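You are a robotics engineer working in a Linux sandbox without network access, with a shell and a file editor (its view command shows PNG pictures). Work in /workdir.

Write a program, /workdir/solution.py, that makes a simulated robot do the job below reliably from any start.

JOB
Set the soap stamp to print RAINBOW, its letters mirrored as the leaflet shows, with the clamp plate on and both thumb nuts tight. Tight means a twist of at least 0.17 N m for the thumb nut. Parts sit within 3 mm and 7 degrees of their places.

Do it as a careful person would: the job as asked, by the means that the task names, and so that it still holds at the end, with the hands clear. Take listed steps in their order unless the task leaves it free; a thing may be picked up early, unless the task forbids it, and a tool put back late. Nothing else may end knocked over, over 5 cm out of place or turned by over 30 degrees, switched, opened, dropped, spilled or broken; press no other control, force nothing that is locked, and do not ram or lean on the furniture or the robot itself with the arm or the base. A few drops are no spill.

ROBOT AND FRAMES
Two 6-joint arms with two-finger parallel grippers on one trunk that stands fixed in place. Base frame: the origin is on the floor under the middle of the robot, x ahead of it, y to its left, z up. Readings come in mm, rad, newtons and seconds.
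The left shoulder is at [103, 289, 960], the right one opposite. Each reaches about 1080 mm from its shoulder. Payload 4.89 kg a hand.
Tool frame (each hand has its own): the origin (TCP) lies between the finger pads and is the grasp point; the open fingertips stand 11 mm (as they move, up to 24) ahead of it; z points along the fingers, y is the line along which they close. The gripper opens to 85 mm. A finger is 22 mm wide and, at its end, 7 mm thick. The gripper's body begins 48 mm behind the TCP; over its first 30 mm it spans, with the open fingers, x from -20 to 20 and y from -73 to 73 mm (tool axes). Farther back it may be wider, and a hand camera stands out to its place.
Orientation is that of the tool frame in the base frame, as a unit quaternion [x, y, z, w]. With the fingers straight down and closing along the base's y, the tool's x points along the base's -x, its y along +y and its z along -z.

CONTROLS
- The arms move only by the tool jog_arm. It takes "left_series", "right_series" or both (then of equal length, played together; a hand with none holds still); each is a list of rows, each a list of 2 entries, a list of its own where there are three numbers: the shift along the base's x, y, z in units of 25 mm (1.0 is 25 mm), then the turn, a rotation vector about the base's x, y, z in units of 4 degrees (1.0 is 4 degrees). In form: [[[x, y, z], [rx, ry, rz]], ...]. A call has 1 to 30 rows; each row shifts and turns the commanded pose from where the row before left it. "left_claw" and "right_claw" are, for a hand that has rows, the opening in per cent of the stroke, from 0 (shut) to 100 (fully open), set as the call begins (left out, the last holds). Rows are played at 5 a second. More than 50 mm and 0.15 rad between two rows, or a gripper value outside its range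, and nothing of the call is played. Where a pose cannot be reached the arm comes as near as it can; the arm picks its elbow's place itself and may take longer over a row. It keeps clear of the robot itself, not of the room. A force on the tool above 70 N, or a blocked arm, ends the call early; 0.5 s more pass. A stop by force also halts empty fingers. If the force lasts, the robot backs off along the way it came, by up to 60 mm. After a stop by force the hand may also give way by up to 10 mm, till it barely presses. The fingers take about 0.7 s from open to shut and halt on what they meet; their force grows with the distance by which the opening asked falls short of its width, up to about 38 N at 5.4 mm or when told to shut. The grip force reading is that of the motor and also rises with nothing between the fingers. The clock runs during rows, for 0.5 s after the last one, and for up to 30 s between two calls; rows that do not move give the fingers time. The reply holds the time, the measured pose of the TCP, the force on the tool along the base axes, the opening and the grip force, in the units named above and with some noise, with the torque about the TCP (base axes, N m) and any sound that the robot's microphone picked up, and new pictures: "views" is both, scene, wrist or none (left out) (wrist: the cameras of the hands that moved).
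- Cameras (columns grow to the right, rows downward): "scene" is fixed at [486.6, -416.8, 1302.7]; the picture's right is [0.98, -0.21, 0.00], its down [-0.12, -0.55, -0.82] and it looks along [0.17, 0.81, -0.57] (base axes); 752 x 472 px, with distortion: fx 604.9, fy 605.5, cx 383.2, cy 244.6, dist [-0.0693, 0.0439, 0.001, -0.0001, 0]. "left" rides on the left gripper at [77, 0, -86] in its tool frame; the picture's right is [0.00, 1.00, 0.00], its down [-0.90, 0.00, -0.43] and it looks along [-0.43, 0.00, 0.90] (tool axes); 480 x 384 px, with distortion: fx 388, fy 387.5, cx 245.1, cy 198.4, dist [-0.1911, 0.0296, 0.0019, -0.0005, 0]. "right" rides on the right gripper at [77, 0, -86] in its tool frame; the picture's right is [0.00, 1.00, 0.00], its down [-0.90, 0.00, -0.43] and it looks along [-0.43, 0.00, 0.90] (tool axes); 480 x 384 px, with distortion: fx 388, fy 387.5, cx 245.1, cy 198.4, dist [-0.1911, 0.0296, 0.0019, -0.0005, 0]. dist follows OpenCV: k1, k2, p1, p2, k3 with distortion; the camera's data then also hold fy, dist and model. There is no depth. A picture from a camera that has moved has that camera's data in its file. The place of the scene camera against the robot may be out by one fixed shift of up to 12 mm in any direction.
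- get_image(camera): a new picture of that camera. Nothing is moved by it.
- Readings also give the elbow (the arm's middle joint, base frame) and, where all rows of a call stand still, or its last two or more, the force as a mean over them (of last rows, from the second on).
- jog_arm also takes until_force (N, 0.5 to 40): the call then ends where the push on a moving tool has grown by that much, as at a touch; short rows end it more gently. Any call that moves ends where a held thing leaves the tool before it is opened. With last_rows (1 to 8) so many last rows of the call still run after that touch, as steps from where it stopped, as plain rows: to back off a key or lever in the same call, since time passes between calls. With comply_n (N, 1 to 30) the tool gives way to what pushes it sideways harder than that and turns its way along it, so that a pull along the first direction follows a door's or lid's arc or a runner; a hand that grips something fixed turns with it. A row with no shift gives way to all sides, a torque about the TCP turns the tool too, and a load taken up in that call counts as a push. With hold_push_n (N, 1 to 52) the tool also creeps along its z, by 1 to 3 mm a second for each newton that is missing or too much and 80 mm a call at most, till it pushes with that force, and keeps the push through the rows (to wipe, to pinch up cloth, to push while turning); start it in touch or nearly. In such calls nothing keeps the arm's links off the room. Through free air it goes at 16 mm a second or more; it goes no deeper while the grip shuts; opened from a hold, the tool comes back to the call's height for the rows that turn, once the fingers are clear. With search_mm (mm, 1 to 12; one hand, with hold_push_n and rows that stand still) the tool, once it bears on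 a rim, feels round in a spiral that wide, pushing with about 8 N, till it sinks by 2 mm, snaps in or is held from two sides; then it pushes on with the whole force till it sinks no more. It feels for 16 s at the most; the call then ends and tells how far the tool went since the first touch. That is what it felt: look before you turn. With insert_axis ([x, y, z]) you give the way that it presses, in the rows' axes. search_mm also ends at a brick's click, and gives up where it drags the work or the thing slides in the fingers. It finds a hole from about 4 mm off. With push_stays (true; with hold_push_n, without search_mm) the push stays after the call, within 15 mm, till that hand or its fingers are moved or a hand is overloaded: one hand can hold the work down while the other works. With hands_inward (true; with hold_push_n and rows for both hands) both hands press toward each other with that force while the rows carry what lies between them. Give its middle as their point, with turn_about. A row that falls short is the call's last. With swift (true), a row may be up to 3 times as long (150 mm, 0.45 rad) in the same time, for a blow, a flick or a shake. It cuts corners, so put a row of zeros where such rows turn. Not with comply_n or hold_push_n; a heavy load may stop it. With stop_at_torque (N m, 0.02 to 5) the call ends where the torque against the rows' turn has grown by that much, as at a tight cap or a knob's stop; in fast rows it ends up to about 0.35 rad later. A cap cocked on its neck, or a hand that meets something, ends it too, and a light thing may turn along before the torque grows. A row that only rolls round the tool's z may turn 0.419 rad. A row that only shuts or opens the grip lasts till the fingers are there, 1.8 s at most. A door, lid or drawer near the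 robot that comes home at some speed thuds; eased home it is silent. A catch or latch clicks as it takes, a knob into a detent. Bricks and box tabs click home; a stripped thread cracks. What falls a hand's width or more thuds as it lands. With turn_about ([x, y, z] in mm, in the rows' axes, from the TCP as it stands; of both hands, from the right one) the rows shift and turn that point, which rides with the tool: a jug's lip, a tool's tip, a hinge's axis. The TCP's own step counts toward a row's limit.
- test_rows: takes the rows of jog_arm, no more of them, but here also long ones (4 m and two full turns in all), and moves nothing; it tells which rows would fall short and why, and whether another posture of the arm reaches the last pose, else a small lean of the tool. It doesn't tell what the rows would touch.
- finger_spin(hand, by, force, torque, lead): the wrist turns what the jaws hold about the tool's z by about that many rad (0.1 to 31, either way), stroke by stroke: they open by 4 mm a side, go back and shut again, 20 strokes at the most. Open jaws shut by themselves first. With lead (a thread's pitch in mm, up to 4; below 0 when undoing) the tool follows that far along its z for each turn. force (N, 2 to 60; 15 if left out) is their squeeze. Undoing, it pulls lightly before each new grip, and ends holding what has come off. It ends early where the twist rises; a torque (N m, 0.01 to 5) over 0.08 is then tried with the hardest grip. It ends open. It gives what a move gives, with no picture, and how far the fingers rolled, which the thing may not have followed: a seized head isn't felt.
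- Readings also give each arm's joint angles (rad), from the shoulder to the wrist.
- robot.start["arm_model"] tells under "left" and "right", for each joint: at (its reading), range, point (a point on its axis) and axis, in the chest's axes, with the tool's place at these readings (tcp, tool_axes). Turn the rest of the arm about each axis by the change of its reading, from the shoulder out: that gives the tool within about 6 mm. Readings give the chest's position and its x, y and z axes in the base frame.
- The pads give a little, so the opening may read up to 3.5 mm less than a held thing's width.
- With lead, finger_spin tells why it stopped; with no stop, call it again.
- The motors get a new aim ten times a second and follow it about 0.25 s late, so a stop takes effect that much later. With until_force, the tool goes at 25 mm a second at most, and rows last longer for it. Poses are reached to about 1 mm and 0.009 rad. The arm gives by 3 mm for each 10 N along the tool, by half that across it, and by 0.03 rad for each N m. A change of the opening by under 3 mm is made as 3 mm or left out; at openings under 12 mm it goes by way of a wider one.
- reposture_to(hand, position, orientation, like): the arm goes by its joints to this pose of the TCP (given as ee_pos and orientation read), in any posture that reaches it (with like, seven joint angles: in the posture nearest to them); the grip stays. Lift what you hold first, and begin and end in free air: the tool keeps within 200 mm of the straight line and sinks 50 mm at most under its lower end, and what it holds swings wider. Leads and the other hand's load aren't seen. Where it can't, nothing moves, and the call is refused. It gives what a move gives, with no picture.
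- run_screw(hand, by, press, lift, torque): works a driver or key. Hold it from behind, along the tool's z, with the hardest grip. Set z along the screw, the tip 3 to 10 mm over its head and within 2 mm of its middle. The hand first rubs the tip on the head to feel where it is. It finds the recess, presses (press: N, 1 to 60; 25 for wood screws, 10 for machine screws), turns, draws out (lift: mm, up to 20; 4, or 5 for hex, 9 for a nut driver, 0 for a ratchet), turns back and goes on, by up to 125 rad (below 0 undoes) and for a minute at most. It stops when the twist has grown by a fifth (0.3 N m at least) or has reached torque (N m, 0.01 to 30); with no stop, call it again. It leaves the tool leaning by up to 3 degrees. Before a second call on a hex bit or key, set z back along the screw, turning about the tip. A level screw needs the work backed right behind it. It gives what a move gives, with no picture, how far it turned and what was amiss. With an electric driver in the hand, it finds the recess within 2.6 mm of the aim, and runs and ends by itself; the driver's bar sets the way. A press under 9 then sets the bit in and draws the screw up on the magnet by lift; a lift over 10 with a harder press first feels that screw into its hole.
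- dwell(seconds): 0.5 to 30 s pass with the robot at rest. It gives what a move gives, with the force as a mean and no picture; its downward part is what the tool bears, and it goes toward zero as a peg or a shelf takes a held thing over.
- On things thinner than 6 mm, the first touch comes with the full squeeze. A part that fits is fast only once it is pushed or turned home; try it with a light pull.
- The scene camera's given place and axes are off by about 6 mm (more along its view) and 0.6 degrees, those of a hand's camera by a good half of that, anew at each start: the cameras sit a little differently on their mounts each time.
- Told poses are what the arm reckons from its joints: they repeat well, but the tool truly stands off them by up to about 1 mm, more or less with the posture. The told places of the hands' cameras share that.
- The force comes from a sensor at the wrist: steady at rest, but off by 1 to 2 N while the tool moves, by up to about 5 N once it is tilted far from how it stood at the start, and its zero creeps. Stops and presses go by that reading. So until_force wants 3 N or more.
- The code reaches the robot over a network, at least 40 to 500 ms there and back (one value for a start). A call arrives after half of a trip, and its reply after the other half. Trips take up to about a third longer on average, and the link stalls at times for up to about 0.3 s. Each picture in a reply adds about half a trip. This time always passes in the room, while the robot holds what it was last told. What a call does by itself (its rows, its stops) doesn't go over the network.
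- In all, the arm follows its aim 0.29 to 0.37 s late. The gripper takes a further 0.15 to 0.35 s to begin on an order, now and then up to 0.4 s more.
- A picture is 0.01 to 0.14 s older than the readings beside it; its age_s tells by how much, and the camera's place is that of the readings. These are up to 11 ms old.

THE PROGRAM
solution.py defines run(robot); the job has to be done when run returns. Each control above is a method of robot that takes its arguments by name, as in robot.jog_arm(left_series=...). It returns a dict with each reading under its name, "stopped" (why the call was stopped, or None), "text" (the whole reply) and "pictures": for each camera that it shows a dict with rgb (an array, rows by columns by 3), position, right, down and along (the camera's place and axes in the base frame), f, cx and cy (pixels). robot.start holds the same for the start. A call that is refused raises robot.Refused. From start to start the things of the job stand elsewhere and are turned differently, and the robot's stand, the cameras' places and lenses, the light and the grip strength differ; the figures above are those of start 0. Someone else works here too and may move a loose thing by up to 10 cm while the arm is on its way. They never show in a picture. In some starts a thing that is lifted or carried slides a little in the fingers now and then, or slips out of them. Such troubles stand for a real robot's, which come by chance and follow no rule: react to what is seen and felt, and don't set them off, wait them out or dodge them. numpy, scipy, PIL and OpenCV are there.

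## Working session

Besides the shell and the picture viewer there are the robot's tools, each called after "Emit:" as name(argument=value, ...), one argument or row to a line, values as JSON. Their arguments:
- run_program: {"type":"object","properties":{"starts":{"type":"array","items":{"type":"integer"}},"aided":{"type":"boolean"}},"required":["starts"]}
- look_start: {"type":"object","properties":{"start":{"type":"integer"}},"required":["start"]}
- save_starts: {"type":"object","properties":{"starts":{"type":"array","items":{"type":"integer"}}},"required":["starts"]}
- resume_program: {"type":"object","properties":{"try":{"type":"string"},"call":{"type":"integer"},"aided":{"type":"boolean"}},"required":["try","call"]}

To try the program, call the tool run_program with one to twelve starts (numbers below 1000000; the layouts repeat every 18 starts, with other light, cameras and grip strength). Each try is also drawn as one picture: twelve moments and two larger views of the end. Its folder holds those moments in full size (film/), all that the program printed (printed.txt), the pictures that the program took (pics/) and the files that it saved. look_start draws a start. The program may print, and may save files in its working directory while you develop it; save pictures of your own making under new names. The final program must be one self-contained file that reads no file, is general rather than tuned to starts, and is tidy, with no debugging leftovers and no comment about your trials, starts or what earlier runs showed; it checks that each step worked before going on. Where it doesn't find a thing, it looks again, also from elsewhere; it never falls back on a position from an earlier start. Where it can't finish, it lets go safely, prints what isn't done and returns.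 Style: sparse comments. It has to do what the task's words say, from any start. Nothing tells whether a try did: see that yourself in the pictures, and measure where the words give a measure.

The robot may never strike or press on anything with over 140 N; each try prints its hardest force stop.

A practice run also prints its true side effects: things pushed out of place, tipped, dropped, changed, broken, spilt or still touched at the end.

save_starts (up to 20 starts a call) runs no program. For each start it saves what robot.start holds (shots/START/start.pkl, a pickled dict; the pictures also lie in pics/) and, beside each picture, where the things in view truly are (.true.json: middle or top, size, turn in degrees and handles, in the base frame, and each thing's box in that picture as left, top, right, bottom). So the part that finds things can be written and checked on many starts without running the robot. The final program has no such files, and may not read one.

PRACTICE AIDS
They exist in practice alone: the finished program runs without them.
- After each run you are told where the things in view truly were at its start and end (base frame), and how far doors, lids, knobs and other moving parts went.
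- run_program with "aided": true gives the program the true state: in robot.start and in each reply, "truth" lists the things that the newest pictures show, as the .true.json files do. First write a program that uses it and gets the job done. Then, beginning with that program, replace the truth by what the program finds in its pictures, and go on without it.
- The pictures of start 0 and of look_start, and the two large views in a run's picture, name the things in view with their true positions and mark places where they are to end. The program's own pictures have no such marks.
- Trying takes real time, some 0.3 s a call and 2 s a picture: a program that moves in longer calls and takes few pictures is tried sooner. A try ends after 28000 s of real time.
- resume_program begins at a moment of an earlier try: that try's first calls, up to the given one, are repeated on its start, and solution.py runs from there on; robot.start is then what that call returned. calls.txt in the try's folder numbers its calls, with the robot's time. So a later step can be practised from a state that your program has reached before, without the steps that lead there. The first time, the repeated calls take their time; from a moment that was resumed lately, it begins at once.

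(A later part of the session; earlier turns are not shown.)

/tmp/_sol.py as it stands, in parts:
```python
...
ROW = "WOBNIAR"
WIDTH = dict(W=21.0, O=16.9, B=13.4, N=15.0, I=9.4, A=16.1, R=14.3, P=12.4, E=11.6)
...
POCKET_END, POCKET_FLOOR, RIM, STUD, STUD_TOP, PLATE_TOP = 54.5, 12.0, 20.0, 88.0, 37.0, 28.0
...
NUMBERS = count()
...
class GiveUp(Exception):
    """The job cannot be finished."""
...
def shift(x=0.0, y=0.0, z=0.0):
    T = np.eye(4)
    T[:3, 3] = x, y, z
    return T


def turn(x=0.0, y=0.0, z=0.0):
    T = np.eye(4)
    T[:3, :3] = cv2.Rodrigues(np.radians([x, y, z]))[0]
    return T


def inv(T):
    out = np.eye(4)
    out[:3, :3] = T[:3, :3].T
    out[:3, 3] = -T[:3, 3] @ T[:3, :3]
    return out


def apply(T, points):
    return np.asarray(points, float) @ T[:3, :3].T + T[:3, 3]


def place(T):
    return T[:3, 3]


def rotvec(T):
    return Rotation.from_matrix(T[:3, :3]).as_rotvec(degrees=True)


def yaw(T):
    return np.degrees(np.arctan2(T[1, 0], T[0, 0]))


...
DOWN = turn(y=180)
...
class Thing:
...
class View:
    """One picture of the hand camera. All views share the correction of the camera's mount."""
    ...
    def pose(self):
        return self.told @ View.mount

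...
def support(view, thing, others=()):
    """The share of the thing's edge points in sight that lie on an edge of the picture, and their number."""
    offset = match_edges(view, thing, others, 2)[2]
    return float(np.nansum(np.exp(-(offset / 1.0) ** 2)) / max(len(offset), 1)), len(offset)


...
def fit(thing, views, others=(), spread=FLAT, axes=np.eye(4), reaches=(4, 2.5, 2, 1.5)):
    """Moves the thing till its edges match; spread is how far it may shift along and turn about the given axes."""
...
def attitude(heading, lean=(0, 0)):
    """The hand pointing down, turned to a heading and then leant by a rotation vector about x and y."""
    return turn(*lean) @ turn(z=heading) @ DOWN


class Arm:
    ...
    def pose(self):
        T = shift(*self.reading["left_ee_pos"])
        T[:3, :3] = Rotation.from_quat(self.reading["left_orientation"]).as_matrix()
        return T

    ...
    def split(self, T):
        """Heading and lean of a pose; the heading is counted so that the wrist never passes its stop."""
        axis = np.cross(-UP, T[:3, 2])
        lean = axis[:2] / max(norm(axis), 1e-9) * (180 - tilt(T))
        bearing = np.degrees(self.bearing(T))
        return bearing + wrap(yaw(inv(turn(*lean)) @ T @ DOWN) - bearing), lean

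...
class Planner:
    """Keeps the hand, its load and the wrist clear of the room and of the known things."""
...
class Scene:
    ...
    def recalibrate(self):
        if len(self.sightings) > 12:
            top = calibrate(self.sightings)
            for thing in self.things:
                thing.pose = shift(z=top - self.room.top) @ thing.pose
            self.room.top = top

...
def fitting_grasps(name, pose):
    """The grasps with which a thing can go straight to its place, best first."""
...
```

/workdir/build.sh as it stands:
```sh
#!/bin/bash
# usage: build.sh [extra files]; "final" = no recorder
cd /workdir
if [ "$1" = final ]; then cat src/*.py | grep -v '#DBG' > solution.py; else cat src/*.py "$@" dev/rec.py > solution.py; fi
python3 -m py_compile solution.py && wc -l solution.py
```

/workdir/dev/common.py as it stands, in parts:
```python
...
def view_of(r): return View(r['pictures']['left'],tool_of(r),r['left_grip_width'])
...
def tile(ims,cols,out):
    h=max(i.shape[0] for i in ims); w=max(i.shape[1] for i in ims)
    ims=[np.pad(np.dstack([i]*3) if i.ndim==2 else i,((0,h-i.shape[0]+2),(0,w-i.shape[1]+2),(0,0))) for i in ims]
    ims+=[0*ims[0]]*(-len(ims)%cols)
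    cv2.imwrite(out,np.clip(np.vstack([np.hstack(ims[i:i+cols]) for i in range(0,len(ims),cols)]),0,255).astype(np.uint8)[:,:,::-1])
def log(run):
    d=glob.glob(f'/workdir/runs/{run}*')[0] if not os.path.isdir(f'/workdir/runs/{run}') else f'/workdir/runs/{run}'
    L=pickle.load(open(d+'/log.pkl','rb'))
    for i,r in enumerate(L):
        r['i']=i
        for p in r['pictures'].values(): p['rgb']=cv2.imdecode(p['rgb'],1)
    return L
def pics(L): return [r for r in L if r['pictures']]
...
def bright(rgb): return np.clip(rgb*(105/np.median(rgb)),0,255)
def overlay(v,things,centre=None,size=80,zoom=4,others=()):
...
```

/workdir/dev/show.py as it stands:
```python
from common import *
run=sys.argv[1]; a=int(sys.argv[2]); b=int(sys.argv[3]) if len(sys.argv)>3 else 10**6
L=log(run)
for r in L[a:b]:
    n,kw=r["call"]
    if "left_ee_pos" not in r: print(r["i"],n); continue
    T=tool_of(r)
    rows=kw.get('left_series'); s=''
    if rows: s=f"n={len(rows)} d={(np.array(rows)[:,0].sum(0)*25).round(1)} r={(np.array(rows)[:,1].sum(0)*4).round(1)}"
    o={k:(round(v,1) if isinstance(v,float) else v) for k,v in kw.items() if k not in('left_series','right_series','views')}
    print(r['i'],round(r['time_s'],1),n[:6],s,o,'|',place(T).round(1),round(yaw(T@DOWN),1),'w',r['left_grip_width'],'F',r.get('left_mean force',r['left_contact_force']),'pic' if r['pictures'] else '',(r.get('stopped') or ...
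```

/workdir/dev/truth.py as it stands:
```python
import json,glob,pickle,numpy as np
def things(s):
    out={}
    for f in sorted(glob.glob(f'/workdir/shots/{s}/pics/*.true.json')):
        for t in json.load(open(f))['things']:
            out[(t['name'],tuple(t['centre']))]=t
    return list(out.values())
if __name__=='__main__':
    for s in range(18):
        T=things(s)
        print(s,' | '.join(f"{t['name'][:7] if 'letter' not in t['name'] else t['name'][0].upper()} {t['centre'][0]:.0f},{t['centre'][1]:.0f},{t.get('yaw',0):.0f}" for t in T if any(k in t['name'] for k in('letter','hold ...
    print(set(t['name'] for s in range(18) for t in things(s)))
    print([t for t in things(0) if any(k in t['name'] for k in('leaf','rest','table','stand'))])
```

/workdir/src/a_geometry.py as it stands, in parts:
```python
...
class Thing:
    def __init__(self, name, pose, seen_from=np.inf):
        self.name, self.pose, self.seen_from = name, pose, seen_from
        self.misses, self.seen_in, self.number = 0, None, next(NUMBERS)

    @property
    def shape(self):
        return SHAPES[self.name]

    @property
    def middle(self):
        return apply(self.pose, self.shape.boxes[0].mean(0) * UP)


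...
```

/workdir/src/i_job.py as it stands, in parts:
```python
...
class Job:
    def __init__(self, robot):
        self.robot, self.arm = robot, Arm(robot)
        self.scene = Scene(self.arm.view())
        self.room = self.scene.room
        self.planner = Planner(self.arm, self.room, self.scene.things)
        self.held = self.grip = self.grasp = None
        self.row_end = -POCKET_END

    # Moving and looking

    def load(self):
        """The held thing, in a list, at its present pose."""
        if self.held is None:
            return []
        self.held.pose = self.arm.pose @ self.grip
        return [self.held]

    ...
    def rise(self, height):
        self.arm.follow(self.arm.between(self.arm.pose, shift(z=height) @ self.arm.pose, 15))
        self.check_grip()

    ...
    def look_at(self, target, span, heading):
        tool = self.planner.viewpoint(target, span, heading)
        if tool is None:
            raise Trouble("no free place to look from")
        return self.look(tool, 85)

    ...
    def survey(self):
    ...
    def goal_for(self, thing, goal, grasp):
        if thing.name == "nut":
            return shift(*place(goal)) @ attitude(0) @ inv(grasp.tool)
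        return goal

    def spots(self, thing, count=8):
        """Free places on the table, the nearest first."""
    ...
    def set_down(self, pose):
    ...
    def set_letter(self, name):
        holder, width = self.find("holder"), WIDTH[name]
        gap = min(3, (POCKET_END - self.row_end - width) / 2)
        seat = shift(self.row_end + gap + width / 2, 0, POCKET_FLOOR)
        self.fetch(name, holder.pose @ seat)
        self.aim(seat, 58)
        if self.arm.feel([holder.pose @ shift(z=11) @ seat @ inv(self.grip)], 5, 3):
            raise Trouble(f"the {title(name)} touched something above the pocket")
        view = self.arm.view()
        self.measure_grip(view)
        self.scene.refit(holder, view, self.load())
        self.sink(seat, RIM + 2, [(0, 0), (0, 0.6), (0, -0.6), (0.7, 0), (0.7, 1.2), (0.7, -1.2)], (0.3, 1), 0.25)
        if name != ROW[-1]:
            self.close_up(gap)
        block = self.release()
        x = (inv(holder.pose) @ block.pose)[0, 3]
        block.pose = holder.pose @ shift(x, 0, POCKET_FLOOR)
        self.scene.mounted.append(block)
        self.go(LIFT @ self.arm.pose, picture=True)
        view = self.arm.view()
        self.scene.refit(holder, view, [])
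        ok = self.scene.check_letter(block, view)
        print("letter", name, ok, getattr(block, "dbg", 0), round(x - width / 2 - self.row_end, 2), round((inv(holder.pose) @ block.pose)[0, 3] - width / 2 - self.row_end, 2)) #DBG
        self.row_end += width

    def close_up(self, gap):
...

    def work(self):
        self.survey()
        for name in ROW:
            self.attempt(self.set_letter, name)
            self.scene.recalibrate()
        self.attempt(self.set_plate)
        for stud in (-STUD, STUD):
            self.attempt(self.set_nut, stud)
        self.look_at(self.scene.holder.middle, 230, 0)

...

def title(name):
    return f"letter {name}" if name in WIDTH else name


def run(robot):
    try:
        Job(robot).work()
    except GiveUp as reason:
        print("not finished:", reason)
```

```bash
cd /workdir && python3 - <<'EOF'
import re
for f in ('g_scene','i_job'):
    p=f'src/{f}.py'; s=open(p).read()
    s='\n'.join(l.replace('print(','dbg(',1) if '#DBG' in l and l.strip().startswith('print(') else l for l in s.split('\n'))
    open(p,'w').write(s)
p='src/i_job.py'; s=open(p).read()
s=s.replace('''            return shift(*place(goal)) @ attitude(0) @ inv(grasp.tool)
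''','''            return shift(*place(goal)) @ turn(z=-yaw(grasp.tool @ DOWN))
''')
s=s.replace('''        self.row_end = -POCKET_END

''','''
    @property
    def row_end(self):
        return sum(WIDTH.get(t.name, 0) for t in self.scene.mounted) - POCKET_END

''')
s=s.replace('''        self.row_end += width
''','')
s=s.replace('''round(x - width / 2 - self.row_end, 2), round((inv(holder.pose) @ block.pose)[0, 3] - width / 2 - self.row_end, 2))''','''round(x + width / 2 - self.row_end, 2), round((inv(holder.pose) @ block.pose)[0, 3] + width / 2 - self.row_end, 2))''')
a=s.index('    def work(self):'); b=s.index('def title(name)')
s=s[:a]+'''    def assemble(self):
        steps = [(self.set_letter, name) for name in ROW]
        steps += [(self.set_plate,), (self.set_nut, -STUD), (self.set_nut, STUD)]
        failures = 0
        while len(self.scene.mounted) < len(steps):
            step, *arguments = steps[len(self.scene.mounted)]
            checkpoint(self) #DBG
            try:
                if failures:
                    self.recover()
                step(*arguments)
                self.scene.recalibrate()
                failures = 0
            except Trouble as trouble:
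                print(f"{trouble}; trying again")
                dbg("TROUBLE", trouble, place(self.arm.pose), self.arm.opening) #DBG
                failures += 1
                if failures > 5:
                    raise GiveUp(str(trouble))
        self.look_at(self.scene.holder.middle, 230, 0)

    def recover(self):
        if self.held and abs(self.arm.opening - self.grasp.width) > 3.5:
            lost, self.held = self.load()[0], None
            lost.misses = 1
            lost.pose = shift(*place(lost.pose)[:2], self.room.top)
            self.scene.things.append(lost)
        self.rise(max(3, self.room.top + 85 - self.arm.pose[2, 3]))
        if self.held:
            self.set_down(self.spots(self.held)[0] @ turn(z=yaw(self.load()[0].pose)))


'''+s[b:]
s=s.replace('''        Job(robot).work()
''','''        job = Job(robot)
        job.survey()
        job.assemble()
''')
open(p,'w').write(s)
EOF
cat > dev/rec.py <<'EOF'


class _Rec:
    def __init__(s, robot):
        s._r = robot; s.log = []; s.start = robot.start; s.Refused = robot.Refused; s._add('start', {}, robot.start)
    def _add(s, name, kw, r):
        d = {k: v for k, v in r.items() if k != 'pictures'}
        d['pictures'] = {c: {k: (cv2.imencode('.png', np.asarray(v))[1] if k == 'rgb' else v) for k, v in p.items()} for c, p in (r.get('pictures') or {}).items() if c == 'left'}
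        d['call'] = (name, kw); d['mount'] = View.mount.copy(); d['note'] = list(_NOTES); _NOTES.clear(); s.log.append(d)
    def __getattr__(s, name):
        f = getattr(s._r, name)
        def g(**kw):
            r = f(**kw); s._add(name, kw, r); return r
        return g
_NOTES, _LINES, _STATES = [], [], {}
_BASE = 0
def dbg(*a):
    _LINES.append(f"[{len(_REC.log) - 1 + _BASE}] " + " ".join(str(round(x, 2) if isinstance(x, float) else x) for x in a).replace('np.float64', ''))
def _pack(job):
    sc = job.scene
    everything = sc.things + [t for t in (sc.holder, sc.plate, job.held) if t is not None and t not in sc.things]
    ix = lambda t: None if t is None else everything.index(t)
    return dict(things=[{k: (v if k != 'seen_in' else None) for k, v in t.__dict__.items() if k != 'dbg'} for t in everything], n=len(sc.things),
                mounted=[ix(t) for t in sc.mounted], holder=ix(sc.holder), plate=ix(sc.plate), held=ix(job.held), grip=job.grip,
                grasp=job.grasp and job.grasp.__dict__, room=dict(sc.room.__dict__), sightings=list(sc.sightings), mount=View.mount.copy(),
                arm={k: v for k, v in job.arm.__dict__.items() if k not in ('robot', 'reading')},
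                job={k: v for k, v in job.__dict__.items() if k not in ('robot', 'arm', 'scene', 'room', 'planner', 'held', 'grip', 'grasp')})
def _unpack(d, robot):
    def make(c, f):
        o = c.__new__(c); o.__dict__.update(f); return o
    T = [make(Thing, f) for f in d['things']]; at = lambda i: None if i is None else T[i]
    for _ in range(2000): next(NUMBERS)
    room = make(Room, d['room']); View.mount = d['mount']
    sc = make(Scene, dict(room=room, things=T[:d['n']], mounted=[T[i] for i in d['mounted']], holder=at(d['holder']), plate=at(d['plate']), sightings=d['sightings']))
    arm = make(Arm, dict(d['arm'], robot=robot, reading=robot.start if robot else None))
    return make(Job, dict(d['job'], robot=robot, arm=arm, scene=sc, room=room, planner=Planner(arm, room, sc.things), held=at(d['held']), grip=d['grip'], grasp=d['grasp'] and make(Grasp, d['grasp'])))
def checkpoint(job):
    import copy
    _STATES[len(_REC.log) - 1 + _BASE] = copy.deepcopy(_pack(job)); dbg('CHECKPOINT', len(job.scene.mounted), 't', job.arm.reading.get('time_s'))
_run = run
def run(robot):
    import pickle
    np.set_printoptions(precision=2, suppress=True, linewidth=200)
    global _REC, _BASE
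    _REC = r = _Rec(robot)
    try:
        if '_RESUME' in globals():
            _BASE = _RESUME[1]
            job = _unpack(pickle.load(open(f'/workdir/runs/{_RESUME[0]}/states.pkl', 'rb'))[_BASE], r)
            if '_experiment' in globals(): _experiment(job)
            else: job.assemble()
        else: _run(r)
    finally:
        pickle.dump(r.log, open('log.pkl', 'wb')); pickle.dump(_STATES, open('states.pkl', 'wb')); open('dbg.txt', 'w').write("\n".join(_LINES) + "\n")
EOF
cat > resume.sh <<'EOF'
#!/bin/bash
# usage: resume.sh RUN CALL [extra files]
echo "_RESUME=('$1',$2)" > /tmp/_resume.py; shift; shift; ./build.sh /tmp/_resume.py "$@"
EOF
chmod +x resume.sh; ./build.sh
```

```text
1403 solution.py
```

Emit:
run_program(
  starts=[40,41,42,43],
)

```text
start 40: the program ran to its end; ended at 161 s after 78 calls; force stops 0; side effects: st o is still touched; picture: runs/013_start40/film.png
truly, at the start (base frame, mm): stamp holder middle [722.0, 144.0, 758.0], turned -81.0 degrees; w letter block middle [829.0, 284.0, 758.0], turned 144.0 degrees; o letter block middle [621.0, 289.0, 758.0], turned 174.0 degrees; b letter block middle [709.0, -3.0, 758.0], turned 32.0 degrees; n letter block middle [854.0, 207.0, 758.0], turned 159.0 degrees; i letter block middle [742.0, 362.0, 758.0], turned -171.0 degrees; a letter block middle [837.0, 381.0, 758.0], turned 15.0 degrees; r letter block middle [661.0, 299.0, 758.0], turned -110.0 degrees; clamp plate middle [831.0, 55.0, 758.0], turned -95.0 degrees; thumb nut middle [633.0, 225.0, 747.0], turned -76.0 degrees; thumb nut middle [629.0, 431.0, 747.0], turned -48.0 degrees; lid middle [867.0, -150.0, 845.0], turned -20.0 degrees; purple dye bottle middle [867.0, -150.0, 805.0],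 turned -20.0 degrees; lid middle [918.0, -112.0, 845.0], turned -40.0 degrees; p letter block middle [643.0, 346.0, 758.0], turned -87.0 degrees; red dye bottle middle [918.0, -112.0, 805.0], turned -40.0 degrees
truly, at the end (base frame, mm): stamp holder middle [721.0, 144.0, 758.0], turned -81.0 degrees; w letter block middle [715.0, 186.0, 770.0], turned -81.0 degrees; o letter block middle [791.0, 228.0, 759.0], turned -81.0 degrees; b letter block middle [709.0, -3.0, 758.0], turned 32.0 degrees; n letter block middle [854.0, 207.0, 758.0], turned 159.0 degrees; i letter block middle [742.0, 362.0, 758.0], turned -171.0 degrees; a letter block middle [837.0, 381.0, 758.0], turned 15.0 degrees; r letter block middle [661.0, 299.0, 758.0], turned -110.0 degrees; clamp plate middle [831.0, 55.0, 758.0], turned -95.0 degrees; thumb nut middle [633.0, 225.0, 747.0], turned -76.0 degrees; thumb nut middle [629.0, 431.0, 747.0], turned -48.0 degrees; e letter block middle [636.0, 158.0, 758.0], turned -88.0 degrees; plate rest middle [831.0, 55.0, 747.0], turned -95.0 degrees; leaflet middle [1049.0, 288.0, 873.0], turned -106.0 degrees; red dye bottle middle [918.0, -112.0, 805.0], turned -40.0 degrees; lid middle [918.0, -112.0, 845.0], turned -40.0 degrees
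a move was stopped: stopped in row 5 (left hand): the held thing left the tool; the commanded pose is now the measured one; trying again
the letter O did not go in; trying again
the letter O did not come to stand on the table; trying again
the letter O did not come to stand on the table; trying again
the letter O did not come to stand on the table; trying again
the letter O did not come to stand on the table; trying again
not finished: the letter O did not come to stand on the table

start 41: the program ran to its end; ended at 735 s after 196 calls; force stops 0; side effects: none; picture: runs/013_start41/film.png
truly, at the start (base frame, mm): stamp holder middle [776.0, 241.0, 758.0], turned -82.0 degrees; w letter block middle [690.0, 378.0, 758.0], turned 92.0 degrees; o letter block middle [689.0, 109.0, 758.0], turned 13.0 degrees; b letter block middle [863.0, 401.0, 758.0], turned 78.0 degrees; n letter block middle [852.0, 324.0, 758.0], turned -83.0 degrees; i letter block middle [771.0, 408.0, 758.0], turned 43.0 degrees; a letter block middle [905.0, 357.0, 758.0], turned 139.0 degrees; r letter block middle [678.0, 68.0, 758.0], turned 94.0 degrees; clamp plate middle [866.0, 194.0, 758.0], turned -95.0 degrees; thumb nut middle [842.0, 537.0, 747.0], turned 157.0 degrees; thumb nut middle [778.0, 474.0, 747.0], turned 25.0 degrees; p letter block middle [693.0, 446.0, 758.0], turned -87.0 degrees; lid middle [917.0, -50.0, 845.0], turned -20.0 degrees; e letter block middle [686.0, 258.0, 758.0], turned -88.0 degrees
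truly, at the end (base frame, mm): stamp holder middle [776.0, 241.0, 758.0], turned -82.0 degrees; w letter block middle [770.0, 285.0, 770.0], turned -82.0 degrees; o letter block middle [772.0, 266.0, 770.0], turned -82.0 degrees; b letter block middle [775.0, 251.0, 770.0], turned -82.0 degrees; n letter block middle [776.0, 236.0, 770.0], turned 98.0 degrees; i letter block middle [779.0, 224.0, 770.0], turned -82.0 degrees; a letter block middle [780.0, 212.0, 770.0], turned -82.0 degrees; r letter block middle [783.0, 195.0, 770.0], turned -82.0 degrees; clamp plate middle [776.0, 241.0, 764.0], turned -82.0 degrees; thumb nut middle [788.0, 154.0, 775.0], turned 141.0 degrees; thumb nut middle [764.0, 328.0, 775.0], turned 79.0 degrees; e letter block middle [686.0, 258.0, 758.0], turned -88.0 degrees; plate rest middle [866.0, 194.0, 747.0], turned -95.0 degrees; p letter block middle [693.0, 446.0, 758.0], turned -87.0 degrees; lid middle [968.0, -12.0, 845.0], turned -40.0 degrees; lid middle [917.0, -50.0, 845.0], turned -20.0 degrees
a move was stopped: stopped in row 5 (left hand): the held thing left the tool; the commanded pose is now the measured one; trying again

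start 42: the program ran to its end; ended at 711 s after 179 calls; force stops 0; side effects: none; picture: runs/013_start42/film.png
truly, at the start (base frame, mm): stamp holder middle [619.0, 230.0, 758.0], turned -87.0 degrees; w letter block middle [734.0, 323.0, 758.0], turned 160.0 degrees; o letter block middle [539.0, 178.0, 758.0], turned -115.0 degrees; b letter block middle [545.0, 332.0, 758.0], turned -157.0 degrees; n letter block middle [633.0, 586.0, 758.0], turned 25.0 degrees; i letter block middle [525.0, 220.0, 758.0], turned 148.0 degrees; a letter block middle [733.0, 382.0, 758.0], turned 5.0 degrees; r letter block middle [806.0, 196.0, 758.0], turned 121.0 degrees; clamp plate middle [712.0, 158.0, 758.0], turned -101.0 degrees; thumb nut middle [561.0, 515.0, 747.0], turned 165.0 degrees; thumb nut middle [639.0, 484.0, 747.0], turned -40.0 degrees; lid middle [767.0, -50.0, 845.0], turned -20.0 degrees; purple dye bottle middle [767.0, -50.0, 805.0], turned -20.0 degrees; lid middle [818.0, -12.0, 845.0], turned -40.0 degrees; p letter block middle [543.0, 446.0, 758.0], turned -87.0 degrees; plate rest middle [712.0, 158.0, 747.0], turned -101.0 degrees
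truly, at the end (base frame, mm): stamp holder middle [619.0, 230.0, 758.0], turned -87.0 degrees; w letter block middle [617.0, 274.0, 770.0], turned -87.0 degrees; o letter block middle [618.0, 255.0, 770.0], turned 93.0 degrees; b letter block middle [619.0, 240.0, 770.0], turned -87.0 degrees; n letter block middle [619.0, 225.0, 770.0], turned 93.0 degrees; i letter block middle [620.0, 213.0, 770.0], turned 93.0 degrees; a letter block middle [620.0, 200.0, 770.0], turned -87.0 degrees; r letter block middle [621.0, 184.0, 770.0], turned -87.0 degrees; clamp plate middle [620.0, 231.0, 764.0], turned -87.0 degrees; thumb nut middle [623.0, 142.0, 775.0], turned 124.0 degrees; thumb nut middle [614.0, 318.0, 775.0], turned 21.0 degrees; e letter block middle [536.0, 258.0, 758.0], turned -88.0 degrees; plate rest middle [712.0, 158.0, 747.0], turned -101.0 degrees; p letter block middle [543.0, 446.0, 758.0], turned -87.0 degrees; lid middle [818.0, -12.0, 845.0], turned -40.0 degrees; lid middle [767.0, -50.0, 845.0], turned -20.0 degrees
the letter N is not where it was; trying again

start 43: the program ran to its end; ended at 687 s after 179 calls; force stops 0; side effects: none; picture: runs/013_start43/film.png
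truly, at the start (base frame, mm): stamp holder middle [735.0, 230.0, 758.0], turned -86.0 degrees; w letter block middle [888.0, 268.0, 758.0], turned 0.0 degrees; o letter block middle [624.0, 377.0, 758.0], turned -65.0 degrees; b letter block middle [597.0, 83.0, 758.0], turned 139.0 degrees; n letter block middle [860.0, 443.0, 758.0], turned -66.0 degrees; i letter block middle [670.0, 207.0, 758.0], turned 53.0 degrees; a letter block middle [782.0, 485.0, 758.0], turned -116.0 degrees; r letter block middle [893.0, 176.0, 758.0], turned 36.0 degrees; clamp plate middle [822.0, 243.0, 758.0], turned -90.0 degrees; thumb nut middle [790.0, 435.0, 747.0], turned -131.0 degrees; thumb nut middle [698.0, 377.0, 747.0], turned 154.0 degrees; lid middle [867.0, -50.0, 845.0], turned -20.0 degrees; e letter block middle [636.0, 258.0, 758.0], turned -88.0 degrees; purple dye bottle middle [867.0, -50.0, 805.0], turned -20.0 degrees; p letter block middle [643.0, 446.0, 758.0], turned -87.0 degrees; lid middle [918.0, -12.0, 845.0], turned -40.0 degrees
truly, at the end (base frame, mm): stamp holder middle [735.0, 231.0, 758.0], turned -86.0 degrees; w letter block middle [732.0, 274.0, 770.0], turned -86.0 degrees; o letter block middle [733.0, 255.0, 770.0], turned 94.0 degrees; b letter block middle [734.0, 240.0, 770.0], turned -86.0 degrees; n letter block middle [735.0, 226.0, 770.0], turned -86.0 degrees; i letter block middle [736.0, 213.0, 770.0], turned 94.0 degrees; a letter block middle [737.0, 200.0, 770.0], turned -86.0 degrees; r letter block middle [738.0, 185.0, 770.0], turned -87.0 degrees; clamp plate middle [735.0, 231.0, 764.0], turned -87.0 degrees; thumb nut middle [729.0, 318.0, 775.0], turned -72.0 degrees; thumb nut middle [740.0, 143.0, 775.0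], turned 124.0 degrees; e letter block middle [636.0, 258.0, 758.0], turned -88.0 degrees; plate rest middle [822.0, 243.0, 747.0], turned -90.0 degrees; lid middle [918.0, -12.0, 845.0], turned -40.0 degrees; lid middle [867.0, -50.0, 845.0], turned -20.0 degrees; red dye bottle middle [918.0, -12.0, 805.0], turned -40.0 degrees
```

```bash
cd /workdir/dev && cut -c1-170 ../runs/013_start40/dbg.txt | sed -n '5,70p'; grep -n -B3 -A8 TROUBLE ../runs/013_start41/dbg.txt | cut -c1-200; grep -h -A0 spin ../runs/013_start4[123]/dbg.txt | cut -c1-220
```

```text
[7] CHECKPOINT 0 t 18.6
[8] take W [829.6  283.3  739.97] 143 heading, lean ((-36.728545074471434), array([ 0., -0.])) t 26.2
[12]   grip W 0.72 39 [-0.1  -0.05  0.47] [-0.    0.75 -0.  ]
[12]   refit holder 0.64 154 [-0.  0.] 0.27
[14]   grip W 0.76 40 [-0.54 -0.06  0.65] [-0.    0.34  0.  ]
[14]   refit holder 0.61 155 [-0.1   0.02] 0.03
[15]   sink (0, 0) [-0.02  0.2  10.92] True [-0.13  0.11 -1.08] [ 0.17 -0.23  0.9 ]
[17]   slide [ 1.55 -0.48 -0.38] [-0.11 -0.35  0.14]
[18]   slide [ 0.21 -0.67 -0.48] [-0.09  0.11  0.13]
[19]   slide [-0.62 -0.13 -0.48] [ 0.29 -0.05 -0.16]
[20]   slide [-1.25 -0.31 -0.38] [ 2.93  0.03 -0.41]
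[22]   refit holder 0.68 194 [ 0.08 -0.16] -0.03
[22] letter W True (0.93, array([ 1.2, -0.6])) -1.25 -0.05
[22] CHECKPOINT 1 t 55.9
[23] take O [621.65 289.06 740.01] 174 heading, lean ((-5.853492746849861), array([ 0., -0.])) t 60.3
[26] TROUBLE a move was stopped: stopped in row 5 (left hand): the held thing left the tool; the commanded pose is now the measured one [617.1 289.3 833.7] 0.0
[26] CHECKPOINT 1 t 67.5
[29] take O [621.25 288.79 740.01] 172 heading, lean ((-7.8593057561475685), array([-0., -0.])) t 72.5
[33]   grip O 0.35 30 [-1.3  -0.16 -0.32] [-0.  -0.3  0. ]
[33]   refit holder 0.61 173 [-0.    0.04] -0.27
[35]   grip O 0.42 49 [ 0.31 -0.46  0.35] [-0.    3.12  0.  ]
[35]   refit holder 0.52 137 [0.38 0.17] 0.09
[41]   sink (0, 0) [-0.02 -0.23  9.95] True [ 0.01 -0.04  5.15] [-0.39  0.06  0.9 ]
[44]   sink (0, 0.6) [-0.23  0.76  9.86] True [0.08 0.46 5.15] [-0.26 -0.36  0.8 ]
[48]   sink (0, -0.6) [-0.62 -0.47  9.84] True [-0.62 -0.47  8.64] [0.03 0.2  0.9 ]
[51]   sink (0.7, 0) [1.   0.18 9.64] True [1.02 0.28 8.54] [-1.18 -0.42  1.1 ]
[58]   sink (0.7, 1.2) [0.46 0.72 9.71] True [0.26 0.84 8.63] [-0.34 -4.    0.7 ]
[65]   sink (0.7, -1.2) [ 0.63 -1.08 10.31] True [ 0.37 -0.96  8.61] [-0.81  3.17 -0.5 ]
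[66] TROUBLE the letter O did not go in [718.7 159.3 799.6] 17.9
[66] CHECKPOINT 1 t 135.3
[68]   grip O 0.3 51 [1.02 0.15 0.16] [-0.    2.48  0.  ]
[69] TROUBLE the letter O did not come to stand on the table [793.  223.2 787.3] 17.9
[69] CHECKPOINT 1 t 142.3
[71]   grip O 0.32 51 [-0.37  0.03  0.14] [-0.   0.2 -0. ]
[72] TROUBLE the letter O did not come to stand on the table [793.  222.6 787.2] 17.9
[72] CHECKPOINT 1 t 148.6
[74]   grip O 0.3 51 [-0.01 -0.    0.19] [-0.    0.25  0.  ]
[75] TROUBLE the letter O did not come to stand on the table [792.8 222.6 787.4] 17.9
[75] CHECKPOINT 1 t 155.0
[77]   grip O 0.34 45 [-0.38  0.11  0.1 ] [-0.    1.97 -0.  ]
[78] TROUBLE the letter O did not come to stand on the table [792.5 221.4 787.1] 17.9
105-[168] take nut [841.55 538.03 740.32] 0 heading, lean ((60.00000000316326), array([15.59, -9.  ])) t 520.2
106-[172]   grip nut 0.69 63 [-0.32  0.07 -0.06] [ 0.    0.35 -0.  ]
107-[177] take nut [843.04 468.06 740.32] 0 heading, lean ((59.999999999999986), array([ 0., -0.])) t 538.8
108:[180] TROUBLE a move was stopped: stopped in row 5 (left hand): the held thing left the tool; the commanded pose is now the measured one [842.6 467.9 824. ] 0.0
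109-[180] CHECKPOINT 9 t 545.8
110-[183] take nut [842.69 469.35 740.32] 0 heading, lean ((0.0), array([-0., -0.])) t 551.9
111-[187]   grip nut 0.62 62 [-0.03 -0.21 -0.34] [-0.   -2.26 -0.  ]
112-[187]   refit holder 0.84 83 [-0.32  0.09] 0.15
113-[191]   sink (0, 0) [-0.2  -0.18  5.64] True [-0.3  -0.18  0.74] [-0.31 -0.06  0.4 ]
114-[192]   spin None 18.5 31.7 ((-159.6055888578175), array([1.01, 3.44]))
115-[193]   spin None 15.71 29.6 ((-160.0571259759642), array([1.18, 3.23]))
116-[194]   spin the twist at the wrist rose to the torque asked for 3.51 29.3 ((-14.946845453377819), array([1.24, 3.3 ]))
[164]   spin None 18.33 31.3 ((-150.92698158383868), array([-0.67,  0.77]))
[165]   spin None 15.71 29.1 ((-151.03793125293922), array([0.52, 1.2 ]))
[166]   spin the twist at the wrist rose to the torque asked for 4.19 29.0 ((13.667344687534566), array([0.53, 1.33]))
--
[192]   spin None 18.5 31.7 ((-159.6055888578175), array([1.01, 3.44]))
[193]   spin None 15.71 29.6 ((-160.0571259759642), array([1.18, 3.23]))
[194]   spin the twist at the wrist rose to the torque asked for 3.51 29.3 ((-14.946845453377819), array([1.24, 3.3 ]))
--
[162]   spin None 18.33 31.6 ((-149.62042566043326), array([-0.52, -0.26]))
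[163]   spin None 15.71 29.4 ((-149.98217264668264), array([-0.42,  0.24]))
[164]   spin the twist at the wrist rose to the torque asked for 4.62 28.4 ((-2.8641923683292974), array([-0.47, -0.33]))
--
[175]   spin None 18.5 32.5 ((-159.38005920352316), array([0.6 , 2.44]))
[176]   spin None 15.88 29.9 ((-169.32045938233793), array([1.4 , 2.32]))
[177]   spin the twist at the wrist rose to the torque asked for 3.51 29.1 ((-34.694369965075865), array([1.4 , 2.56]))
--
[163]   spin None 18.33 31.7 ((-149.62042566043326), array([-0.5 , -1.21]))
[164]   spin None 15.71 29.3 ((-149.84173205007775), array([-0.74, -0.79]))
[165]   spin the twist at the wrist rose to the torque asked for 4.62 28.3 ((-3.440154093889736), array([-0.84, -1.24]))
--
[175]   spin None 18.5 32.7 ((-160.07696680320507), array([-0.5 , -1.13]))
[176]   spin None 15.71 30.6 ((-159.96413105133524), array([-0.6 , -0.57]))
[177]   spin the twist at the wrist rose to the torque asked for 4.19 30.4 ((13.098183148390621), array([-0.42, -0.39]))
```

```bash
cd /workdir/dev && python3 - <<'EOF'
from common import *
import truth
print([t for t in truth.things(4) if t['name'][0] in 'no' or 'nut' in t['name']][:3])
L=log('013_start40')
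P=[r for r in pics(L) if r['i']>=8][:12]
print([r['i'] for r in P]); tile([bright(r['pictures']['left']['rgb'].astype(float))[60:,60:420] for r in P],4,'../view/a.png')
EOF
```

```text
[{'name': 'o letter block', 'centre': [621.0, 289.0, 758.0], 'size': [17.0, 24.0, 36.0], 'yaw': 174.0, 'tilt': 0, 'foot_top_z': [740.0, 776.0], 'box': [369, 305, 381, 323]}, {'name': 'n letter block', 'centre': [854.0, 207.0, 758.0], 'size': [15.0, 24.0, 36.0], 'yaw': 159.0, 'tilt': 0, 'foot_top_z': [740.0, 776.0], 'box': [459, 257, 471, 275]}, {'name': 'thumb nut', 'centre': [633.0, 225.0, 747.0], 'size': [25.0, 25.0, 14.0], 'yaw': -76.0, 'tilt': 0, 'foot_top_z': [740.0, 754.0], 'box': [395, 322, 407, 334]}]
[8, 12, 14, 22, 23, 28, 29, 33, 35, 68, 71, 74]
```

View /workdir/view/a.png

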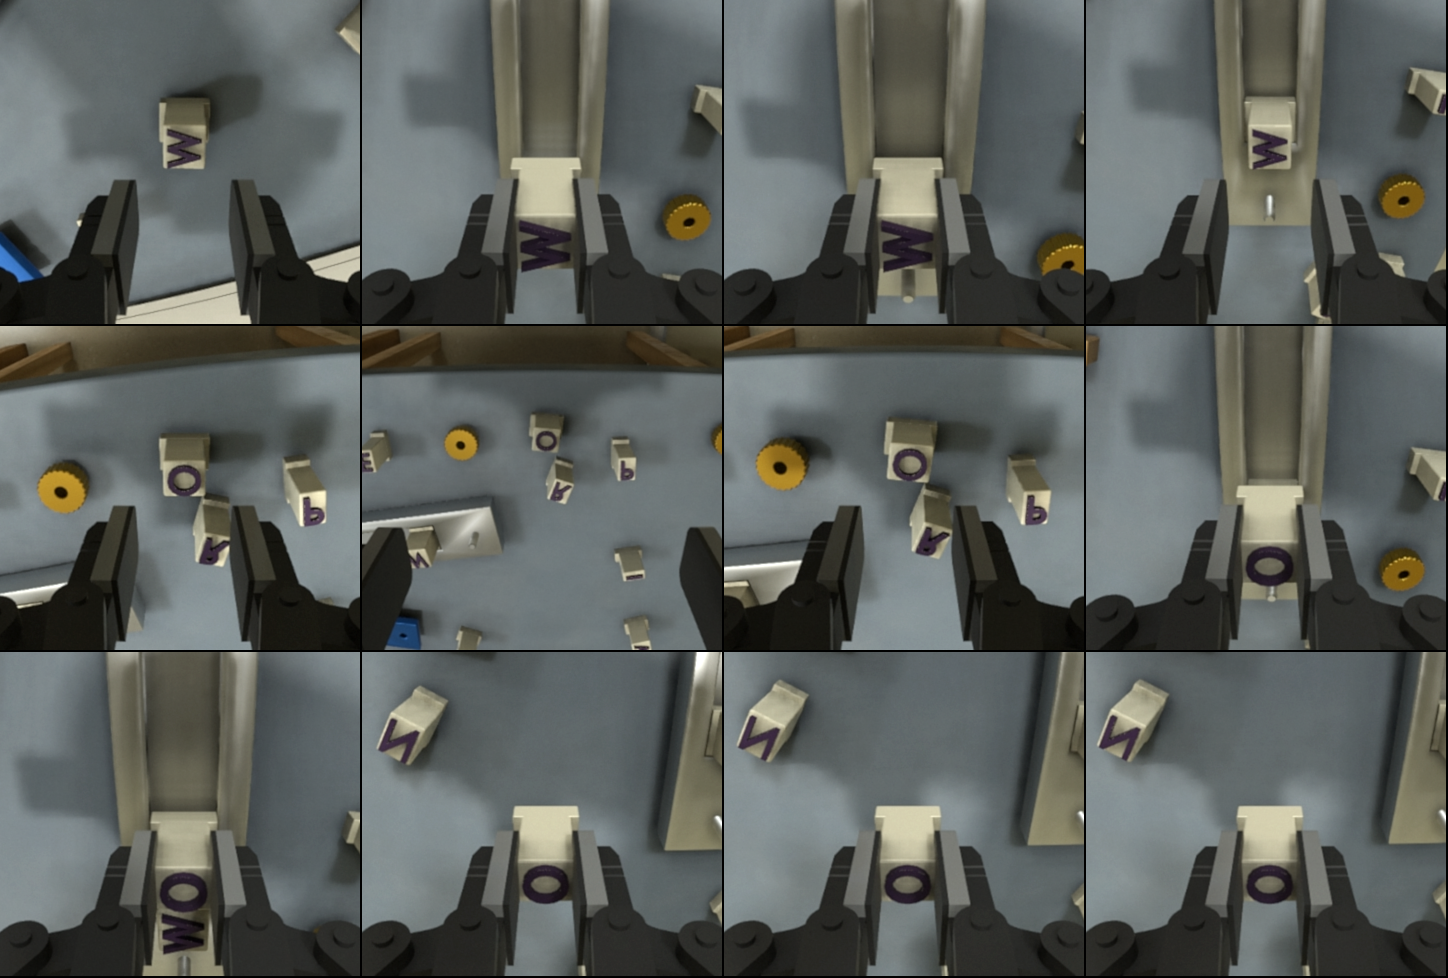

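```bash
cd /workdir/dev && cat > g1.py <<'EOF'
from common import *
L=log('013_start40')
ims=[]
for i in (33,35,68,71):
    r=L[i]; View.mount=r['mount']; v=view_of(r); tool=v.tool
    pose0=shift(0,0,740)
    g=fitting_grasps('O',pose0)[1]
    res=[]
    for x,z,p in product((-4,0,4),(0,3,6,9),(-8,0,8)):
        t=Thing('O',tool@shift(x,0,z)@turn(y=p)@inv(g.tool))
        fit(t,[v],[],spread=(3,.7,3,.001,6,.001),axes=tool,reaches=(4,2.5,2,1.5,1.5))
        s,n=support(v,t)
        ch=inv(tool)@t.pose
        res.append((round(s,2),n,(apply(ch,(0,0,17))-apply(inv(g.tool),(0,0,17))).round(1),rotvec(ch@g.tool).round(1)[1],t))
    res.sort(key=lambda a:-a[0]*a[1]/(a[1]+5))
    print(i,[a[:4] for a in res[:4]])
    ims.append(overlay(v,[res[0][4]],res[0][4].middle,130,4))
tile(ims,4,'../view/a.png')
EOF
python3 g1.py; python3 show.py 013_start40 23 36 | cut -c1-220
```

```text
33 [(0.82, 42, array([ 0.1, -0.1,  5.8]), np.float64(1.5)), (0.76, 46, array([-1.2, -0.1,  8.1]), np.float64(2.2)), (0.71, 46, array([-1.2, -0.1,  6. ]), np.float64(7.8)), (0.72, 37, array([-0.9, -0.1,  4.5]), np.float64(10.9))]
23 60.3 jog_ar n=17 d=[-97.7 103.4  -9.3] r=[  -1.3    0.6 -105.3] {'left_claw': 35.3} | [618.3 289.8 838.4] -6.1 w 30.7 F [-0.31, 0.32, 0.25] pic  
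24 64.5 jog_ar n=16 d=[ -0.7  -0.3 -60.5] r=[ 0.  -0.   0.2] {'until_force': 7} | [617.3 289.3 777.4] -6.1 w 30.7 F [0.1, 0.11, 0.19]   
25 66.1 jog_ar n=1 d=[0. 0. 0.] r=[0. 0. 0.] {'left_claw': 0.0} | [617.3 289.3 777.6] -6.1 w 17.9 F [0.09, 0.13, 0.42]   
26 67.5 jog_ar n=5 d=[ 0.  0. 56.] r=[-0. -0. -0.] {} | [617.1 289.3 833.7] -6.1 w 0.0 F [-0.1, -0.1, -0.2]  stopped in row 5 (left hand): the held thing left the tool; the comman 
27 68.7 jog_ar n=2 d=[0. 0. 3.] r=[0. 0. 0.] {} | [616.8 289.2 837.2] -6.1 w 0.0 F [-0.4, -0.1, 0.0]   
28 70.4 jog_ar n=5 d=[-20.9  -0.4  98.7] r=[-0.  -0.   6.1] {'left_claw': 100.0} | [596.  288.8 935.4] 0.1 w 85.1 F [-0.84, 0.01, 0.59] pic  
29 72.5 jog_ar n=5 d=[ 29.5   0.  -97.5] r=[-0.2  0.3 -0.1] {'left_claw': 35.3} | [625.6 288.6 837.7] -0.0 w 29.4 F [0.41, 0.36, -0.4] pic  
30 76.6 jog_ar n=15 d=[ -8.4   0.7 -59.8] r=[ 0.3 -0.4 -7.9] {'until_force': 7} | [617.3 289.7 778.5] -8.0 w 29.4 F [-0.28, 0.65, 0.55]   
31 78.1 jog_ar n=1 d=[0. 0. 0.] r=[0. 0. 0.] {'left_claw': 0.0} | [617.2 289.7 778.5] -8.0 w 17.9 F [-0.3, 0.67, 0.65]   
32 79.9 jog_ar n=5 d=[ 0.  0. 56.] r=[-0. -0. -0.] {} | [616.9 289.4 834.2] -8.0 w 17.9 F [-0.5, 0.1, -0.2]   
33 84.2 jog_ar n=17 d=[ 103.1 -127.5    2.3] r=[  0.1  -0.1 107.3] {} | [720.9 162.8 837.6] 99.3 w 17.9 F [-0.49, 0.27, 0.32] pic  
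34 88.1 jog_ar n=15 d=[ -0.8  -2.1 -36.4] r=[-0.5 -0.3 -0.3] {'until_force': 5} | [719.4 159.6 800.7] 98.8 w 17.9 F [-0.32, 0.82, 0.25]   
35 get_imageTraceback (most recent call last):
  File "/workdir/dev/g1.py", line 5, in <module>
    r=L[i]; View.mount=r['mount']; v=view_of(r); tool=v.tool
                                     ~~~~~~~^^^
  File "/workdir/dev/common.py", line 11, in view_of
    def view_of(r): return View(r['pictures']['left'],tool_of(r),r['left_grip_width'])
                                                      ~~~~~~~^^^
  File "/workdir/dev/common.py", line 10, in tool_of
    T=shift(*r['left_ee_pos']); T[:3,:3]=Rotation.from_quat(r['left_orientation']).as_matrix(); return T
             ~^^^^^^^^^^^^^^^
KeyError: 'left_ee_pos'
```

View /workdir/view/a.png

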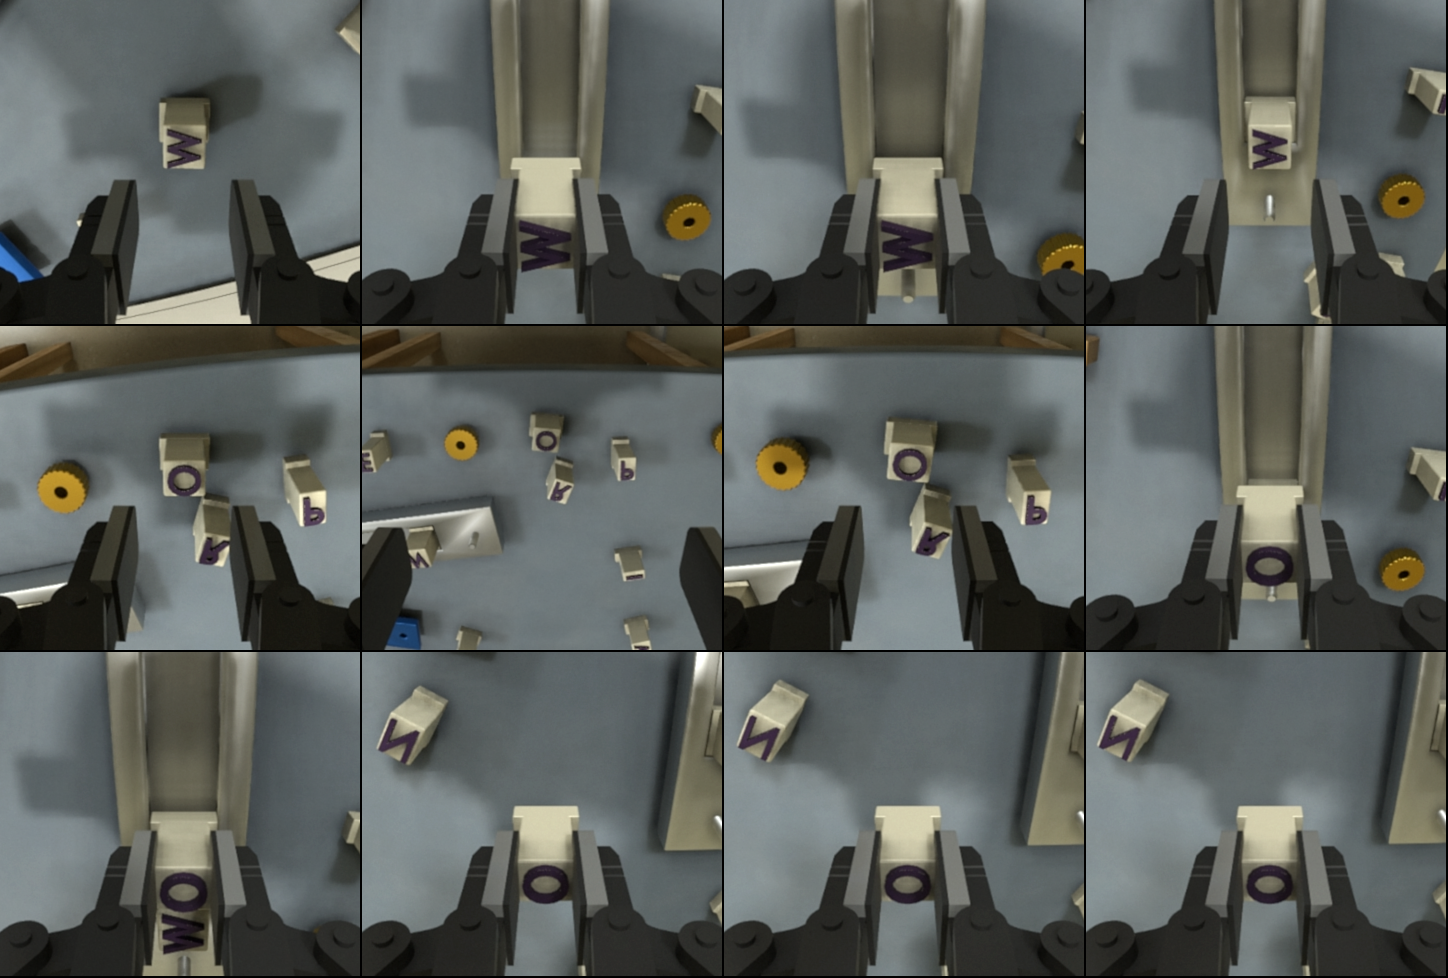

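```bash
cd /workdir/dev && python3 - <<'EOF'
s=open('common.py').read()
s=s.replace("""        r['i']=i
""","""        r['i']=i
        if 'left_ee_pos' not in r: r.update({k:v for k,v in L[i-1].items() if k not in r})
""")
open('common.py','w').write(s)
EOF
python3 g1.py | sed 's/np.float64//g; s/array//g'
```

```text
33 [(0.82, 42, ([ 0.1, -0.1,  5.8]), (1.5)), (0.76, 46, ([-1.2, -0.1,  8.1]), (2.2)), (0.71, 46, ([-1.2, -0.1,  6. ]), (7.8)), (0.72, 37, ([-0.9, -0.1,  4.5]), (10.9))]
35 [(0.69, 56, ([ 0.1, -0.5,  5.8]), (1.4)), (0.68, 55, ([ 1.8, -0.6,  3.5]), (-0.8)), (0.63, 58, ([-1.7, -0.4,  8.8]), (2.5)), (0.65, 37, ([-1.6, -0.2,  4.5]), (-5.0))]
68 [(0.8, 50, ([ 0.4, -0.2, 10. ]), (2.2)), (0.8, 49, ([ 0.4, -0.2,  9.9]), (2.2)), (0.72, 50, ([-0.8, -0.2, 10.1]), (8.3)), (0.71, 50, ([ 0.1, -0.2,  9.8]), (4.5))]
71 [(0.82, 50, ([ 0.2, -0.2,  9.8]), (2.3)), (0.82, 50, ([ 0.2, -0.2,  9.8]), (2.3)), (0.78, 47, ([ 1.4, -0.2,  8.3]), (0.3)), (0.72, 51, ([-0.9, -0.2,  9.7]), (8.4))]
```

```bash
cd /workdir && ls start0/pics pics | head -30; python3 - <<'EOF'
import json
d=json.load(open('shots/0/pics/'+sorted(__import__('os').listdir('shots/0/pics'))[2])) 
print(d.keys())
import glob
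for f in glob.glob('shots/0/pics/*.true.json')[:1]:
    d=json.load(open(f)); print(f,[ (k, v if k!='things' else len(v)) for k,v in d.items()])
EOF
cd dev; python3 - <<'EOF'
from common import *
from collections import Counter
for s in (40,41,42,43):
    L=log(f'013_start{s}')
    c=Counter(k for r in L for k in r.keys())
    print([ (k,v) for k,v in c.items() if v<len(L)-20])
    for r in L:
        for k in r:
            if 'sound' in k or 'hear' in k: print(s,r['i'],k,r[k])
print([l for l in L[-3]['text'].split('\n') if not l.startswith('right')])
EOF
```

```text
pics:

start0/pics:
000_left.json
000_left.png
000_right.json
000_right.png
000_scene.json
000_scene.png
dict_keys(['time_s', 'things'])
shots/0/pics/000_scene.true.json [('time_s', 0.0), ('things', 16)]
[('arm_model', 1), ("right joints allow a turn about the tool's z of", 1), ('left_mean force', 34), ('right_mean force', 34), ('taken', 2), ('stopped in row 10 (left hand)', 1), ('stopped in row 5 (left hand)', 1), ('stopped in row 6 (left hand)', 2), ('stopped in row 4 (left hand)', 4), ('stopped in row 12 (left hand)', 3), ('stopped in row 13 (left hand)', 1)]
[('arm_model', 1), ("right joints allow a turn about the tool's z of", 1), ('left_mean force', 127), ('right_mean force', 127), ('taken', 7), ('stopped in row 7 (left hand)', 1), ('stopped in row 5 (left hand)', 3), ('stopped in row 10 (left hand)', 3), ('stopped in row 6 (left hand)', 5), ('stopped in row 11 (left hand)', 2), ('stopped in row 9 (left hand)', 1), ('stopped in row 12 (left hand)', 1), ('stopped in row 24 (left hand)', 1), ('fingers rolled', 6), ('strokes', 6)]
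[('arm_model', 1), ("right joints allow a turn about the tool's z of", 1), ('left_mean force', 128), ('right_mean force', 128), ('taken', 7), ('stopped in row 11 (left hand)', 3), ('stopped in row 9 (left hand)', 2), ('stopped in row 7 (left hand)', 1), ('stopped in row 10 (left hand)', 2), ('stopped in row 24 (left hand)', 1), ('stopped in row 6 (left hand)', 2), ('fingers rolled', 6), ('strokes', 6)]
[('arm_model', 1), ("right joints allow a turn about the tool's z of", 1), ('left_mean force', 119), ('right_mean force', 119), ('taken', 7), ('stopped in row 10 (left hand)', 5), ('stopped in row 9 (left hand)', 2), ('stopped in row 6 (left hand)', 4), ('stopped in row 5 (left hand)', 2), ('stopped in row 24 (left hand)', 1), ('fingers rolled', 6), ('strokes', 6)]
['time_s: 683.9', 'left_ee_pos: [740.5, 144.1, 798.5]', 'left_orientation: [-0.114, 0.993, -0.004, 0.003]', 'left_contact_force: [0.1, 0.3, 0.0]', 'left_mean force: [0.03, 0.35, 0.08]', 'left_torque: [-0.03, 0.04, -0.01]', 'left_grip_width: 35.3', 'left_gripper_force: 0.1', 'left_joint angles: [0.199, 0.777, 0.0, 1.401, 2.187, 1.564, 0.429]', 'left_elbow: [350.0, 353.9, 1263.0]', 'chest position: [0.0, 0.0, 959.9]', 'chest axes: [[1.0, 0.0, 0.0], [0.0, 1.0, 0.0], [0.0, 0.0, 1.0]]', 'fingers rolled: 4.189', 'strokes: 4', 'stopped: the twist at the wrist rose to the torque asked for']
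```

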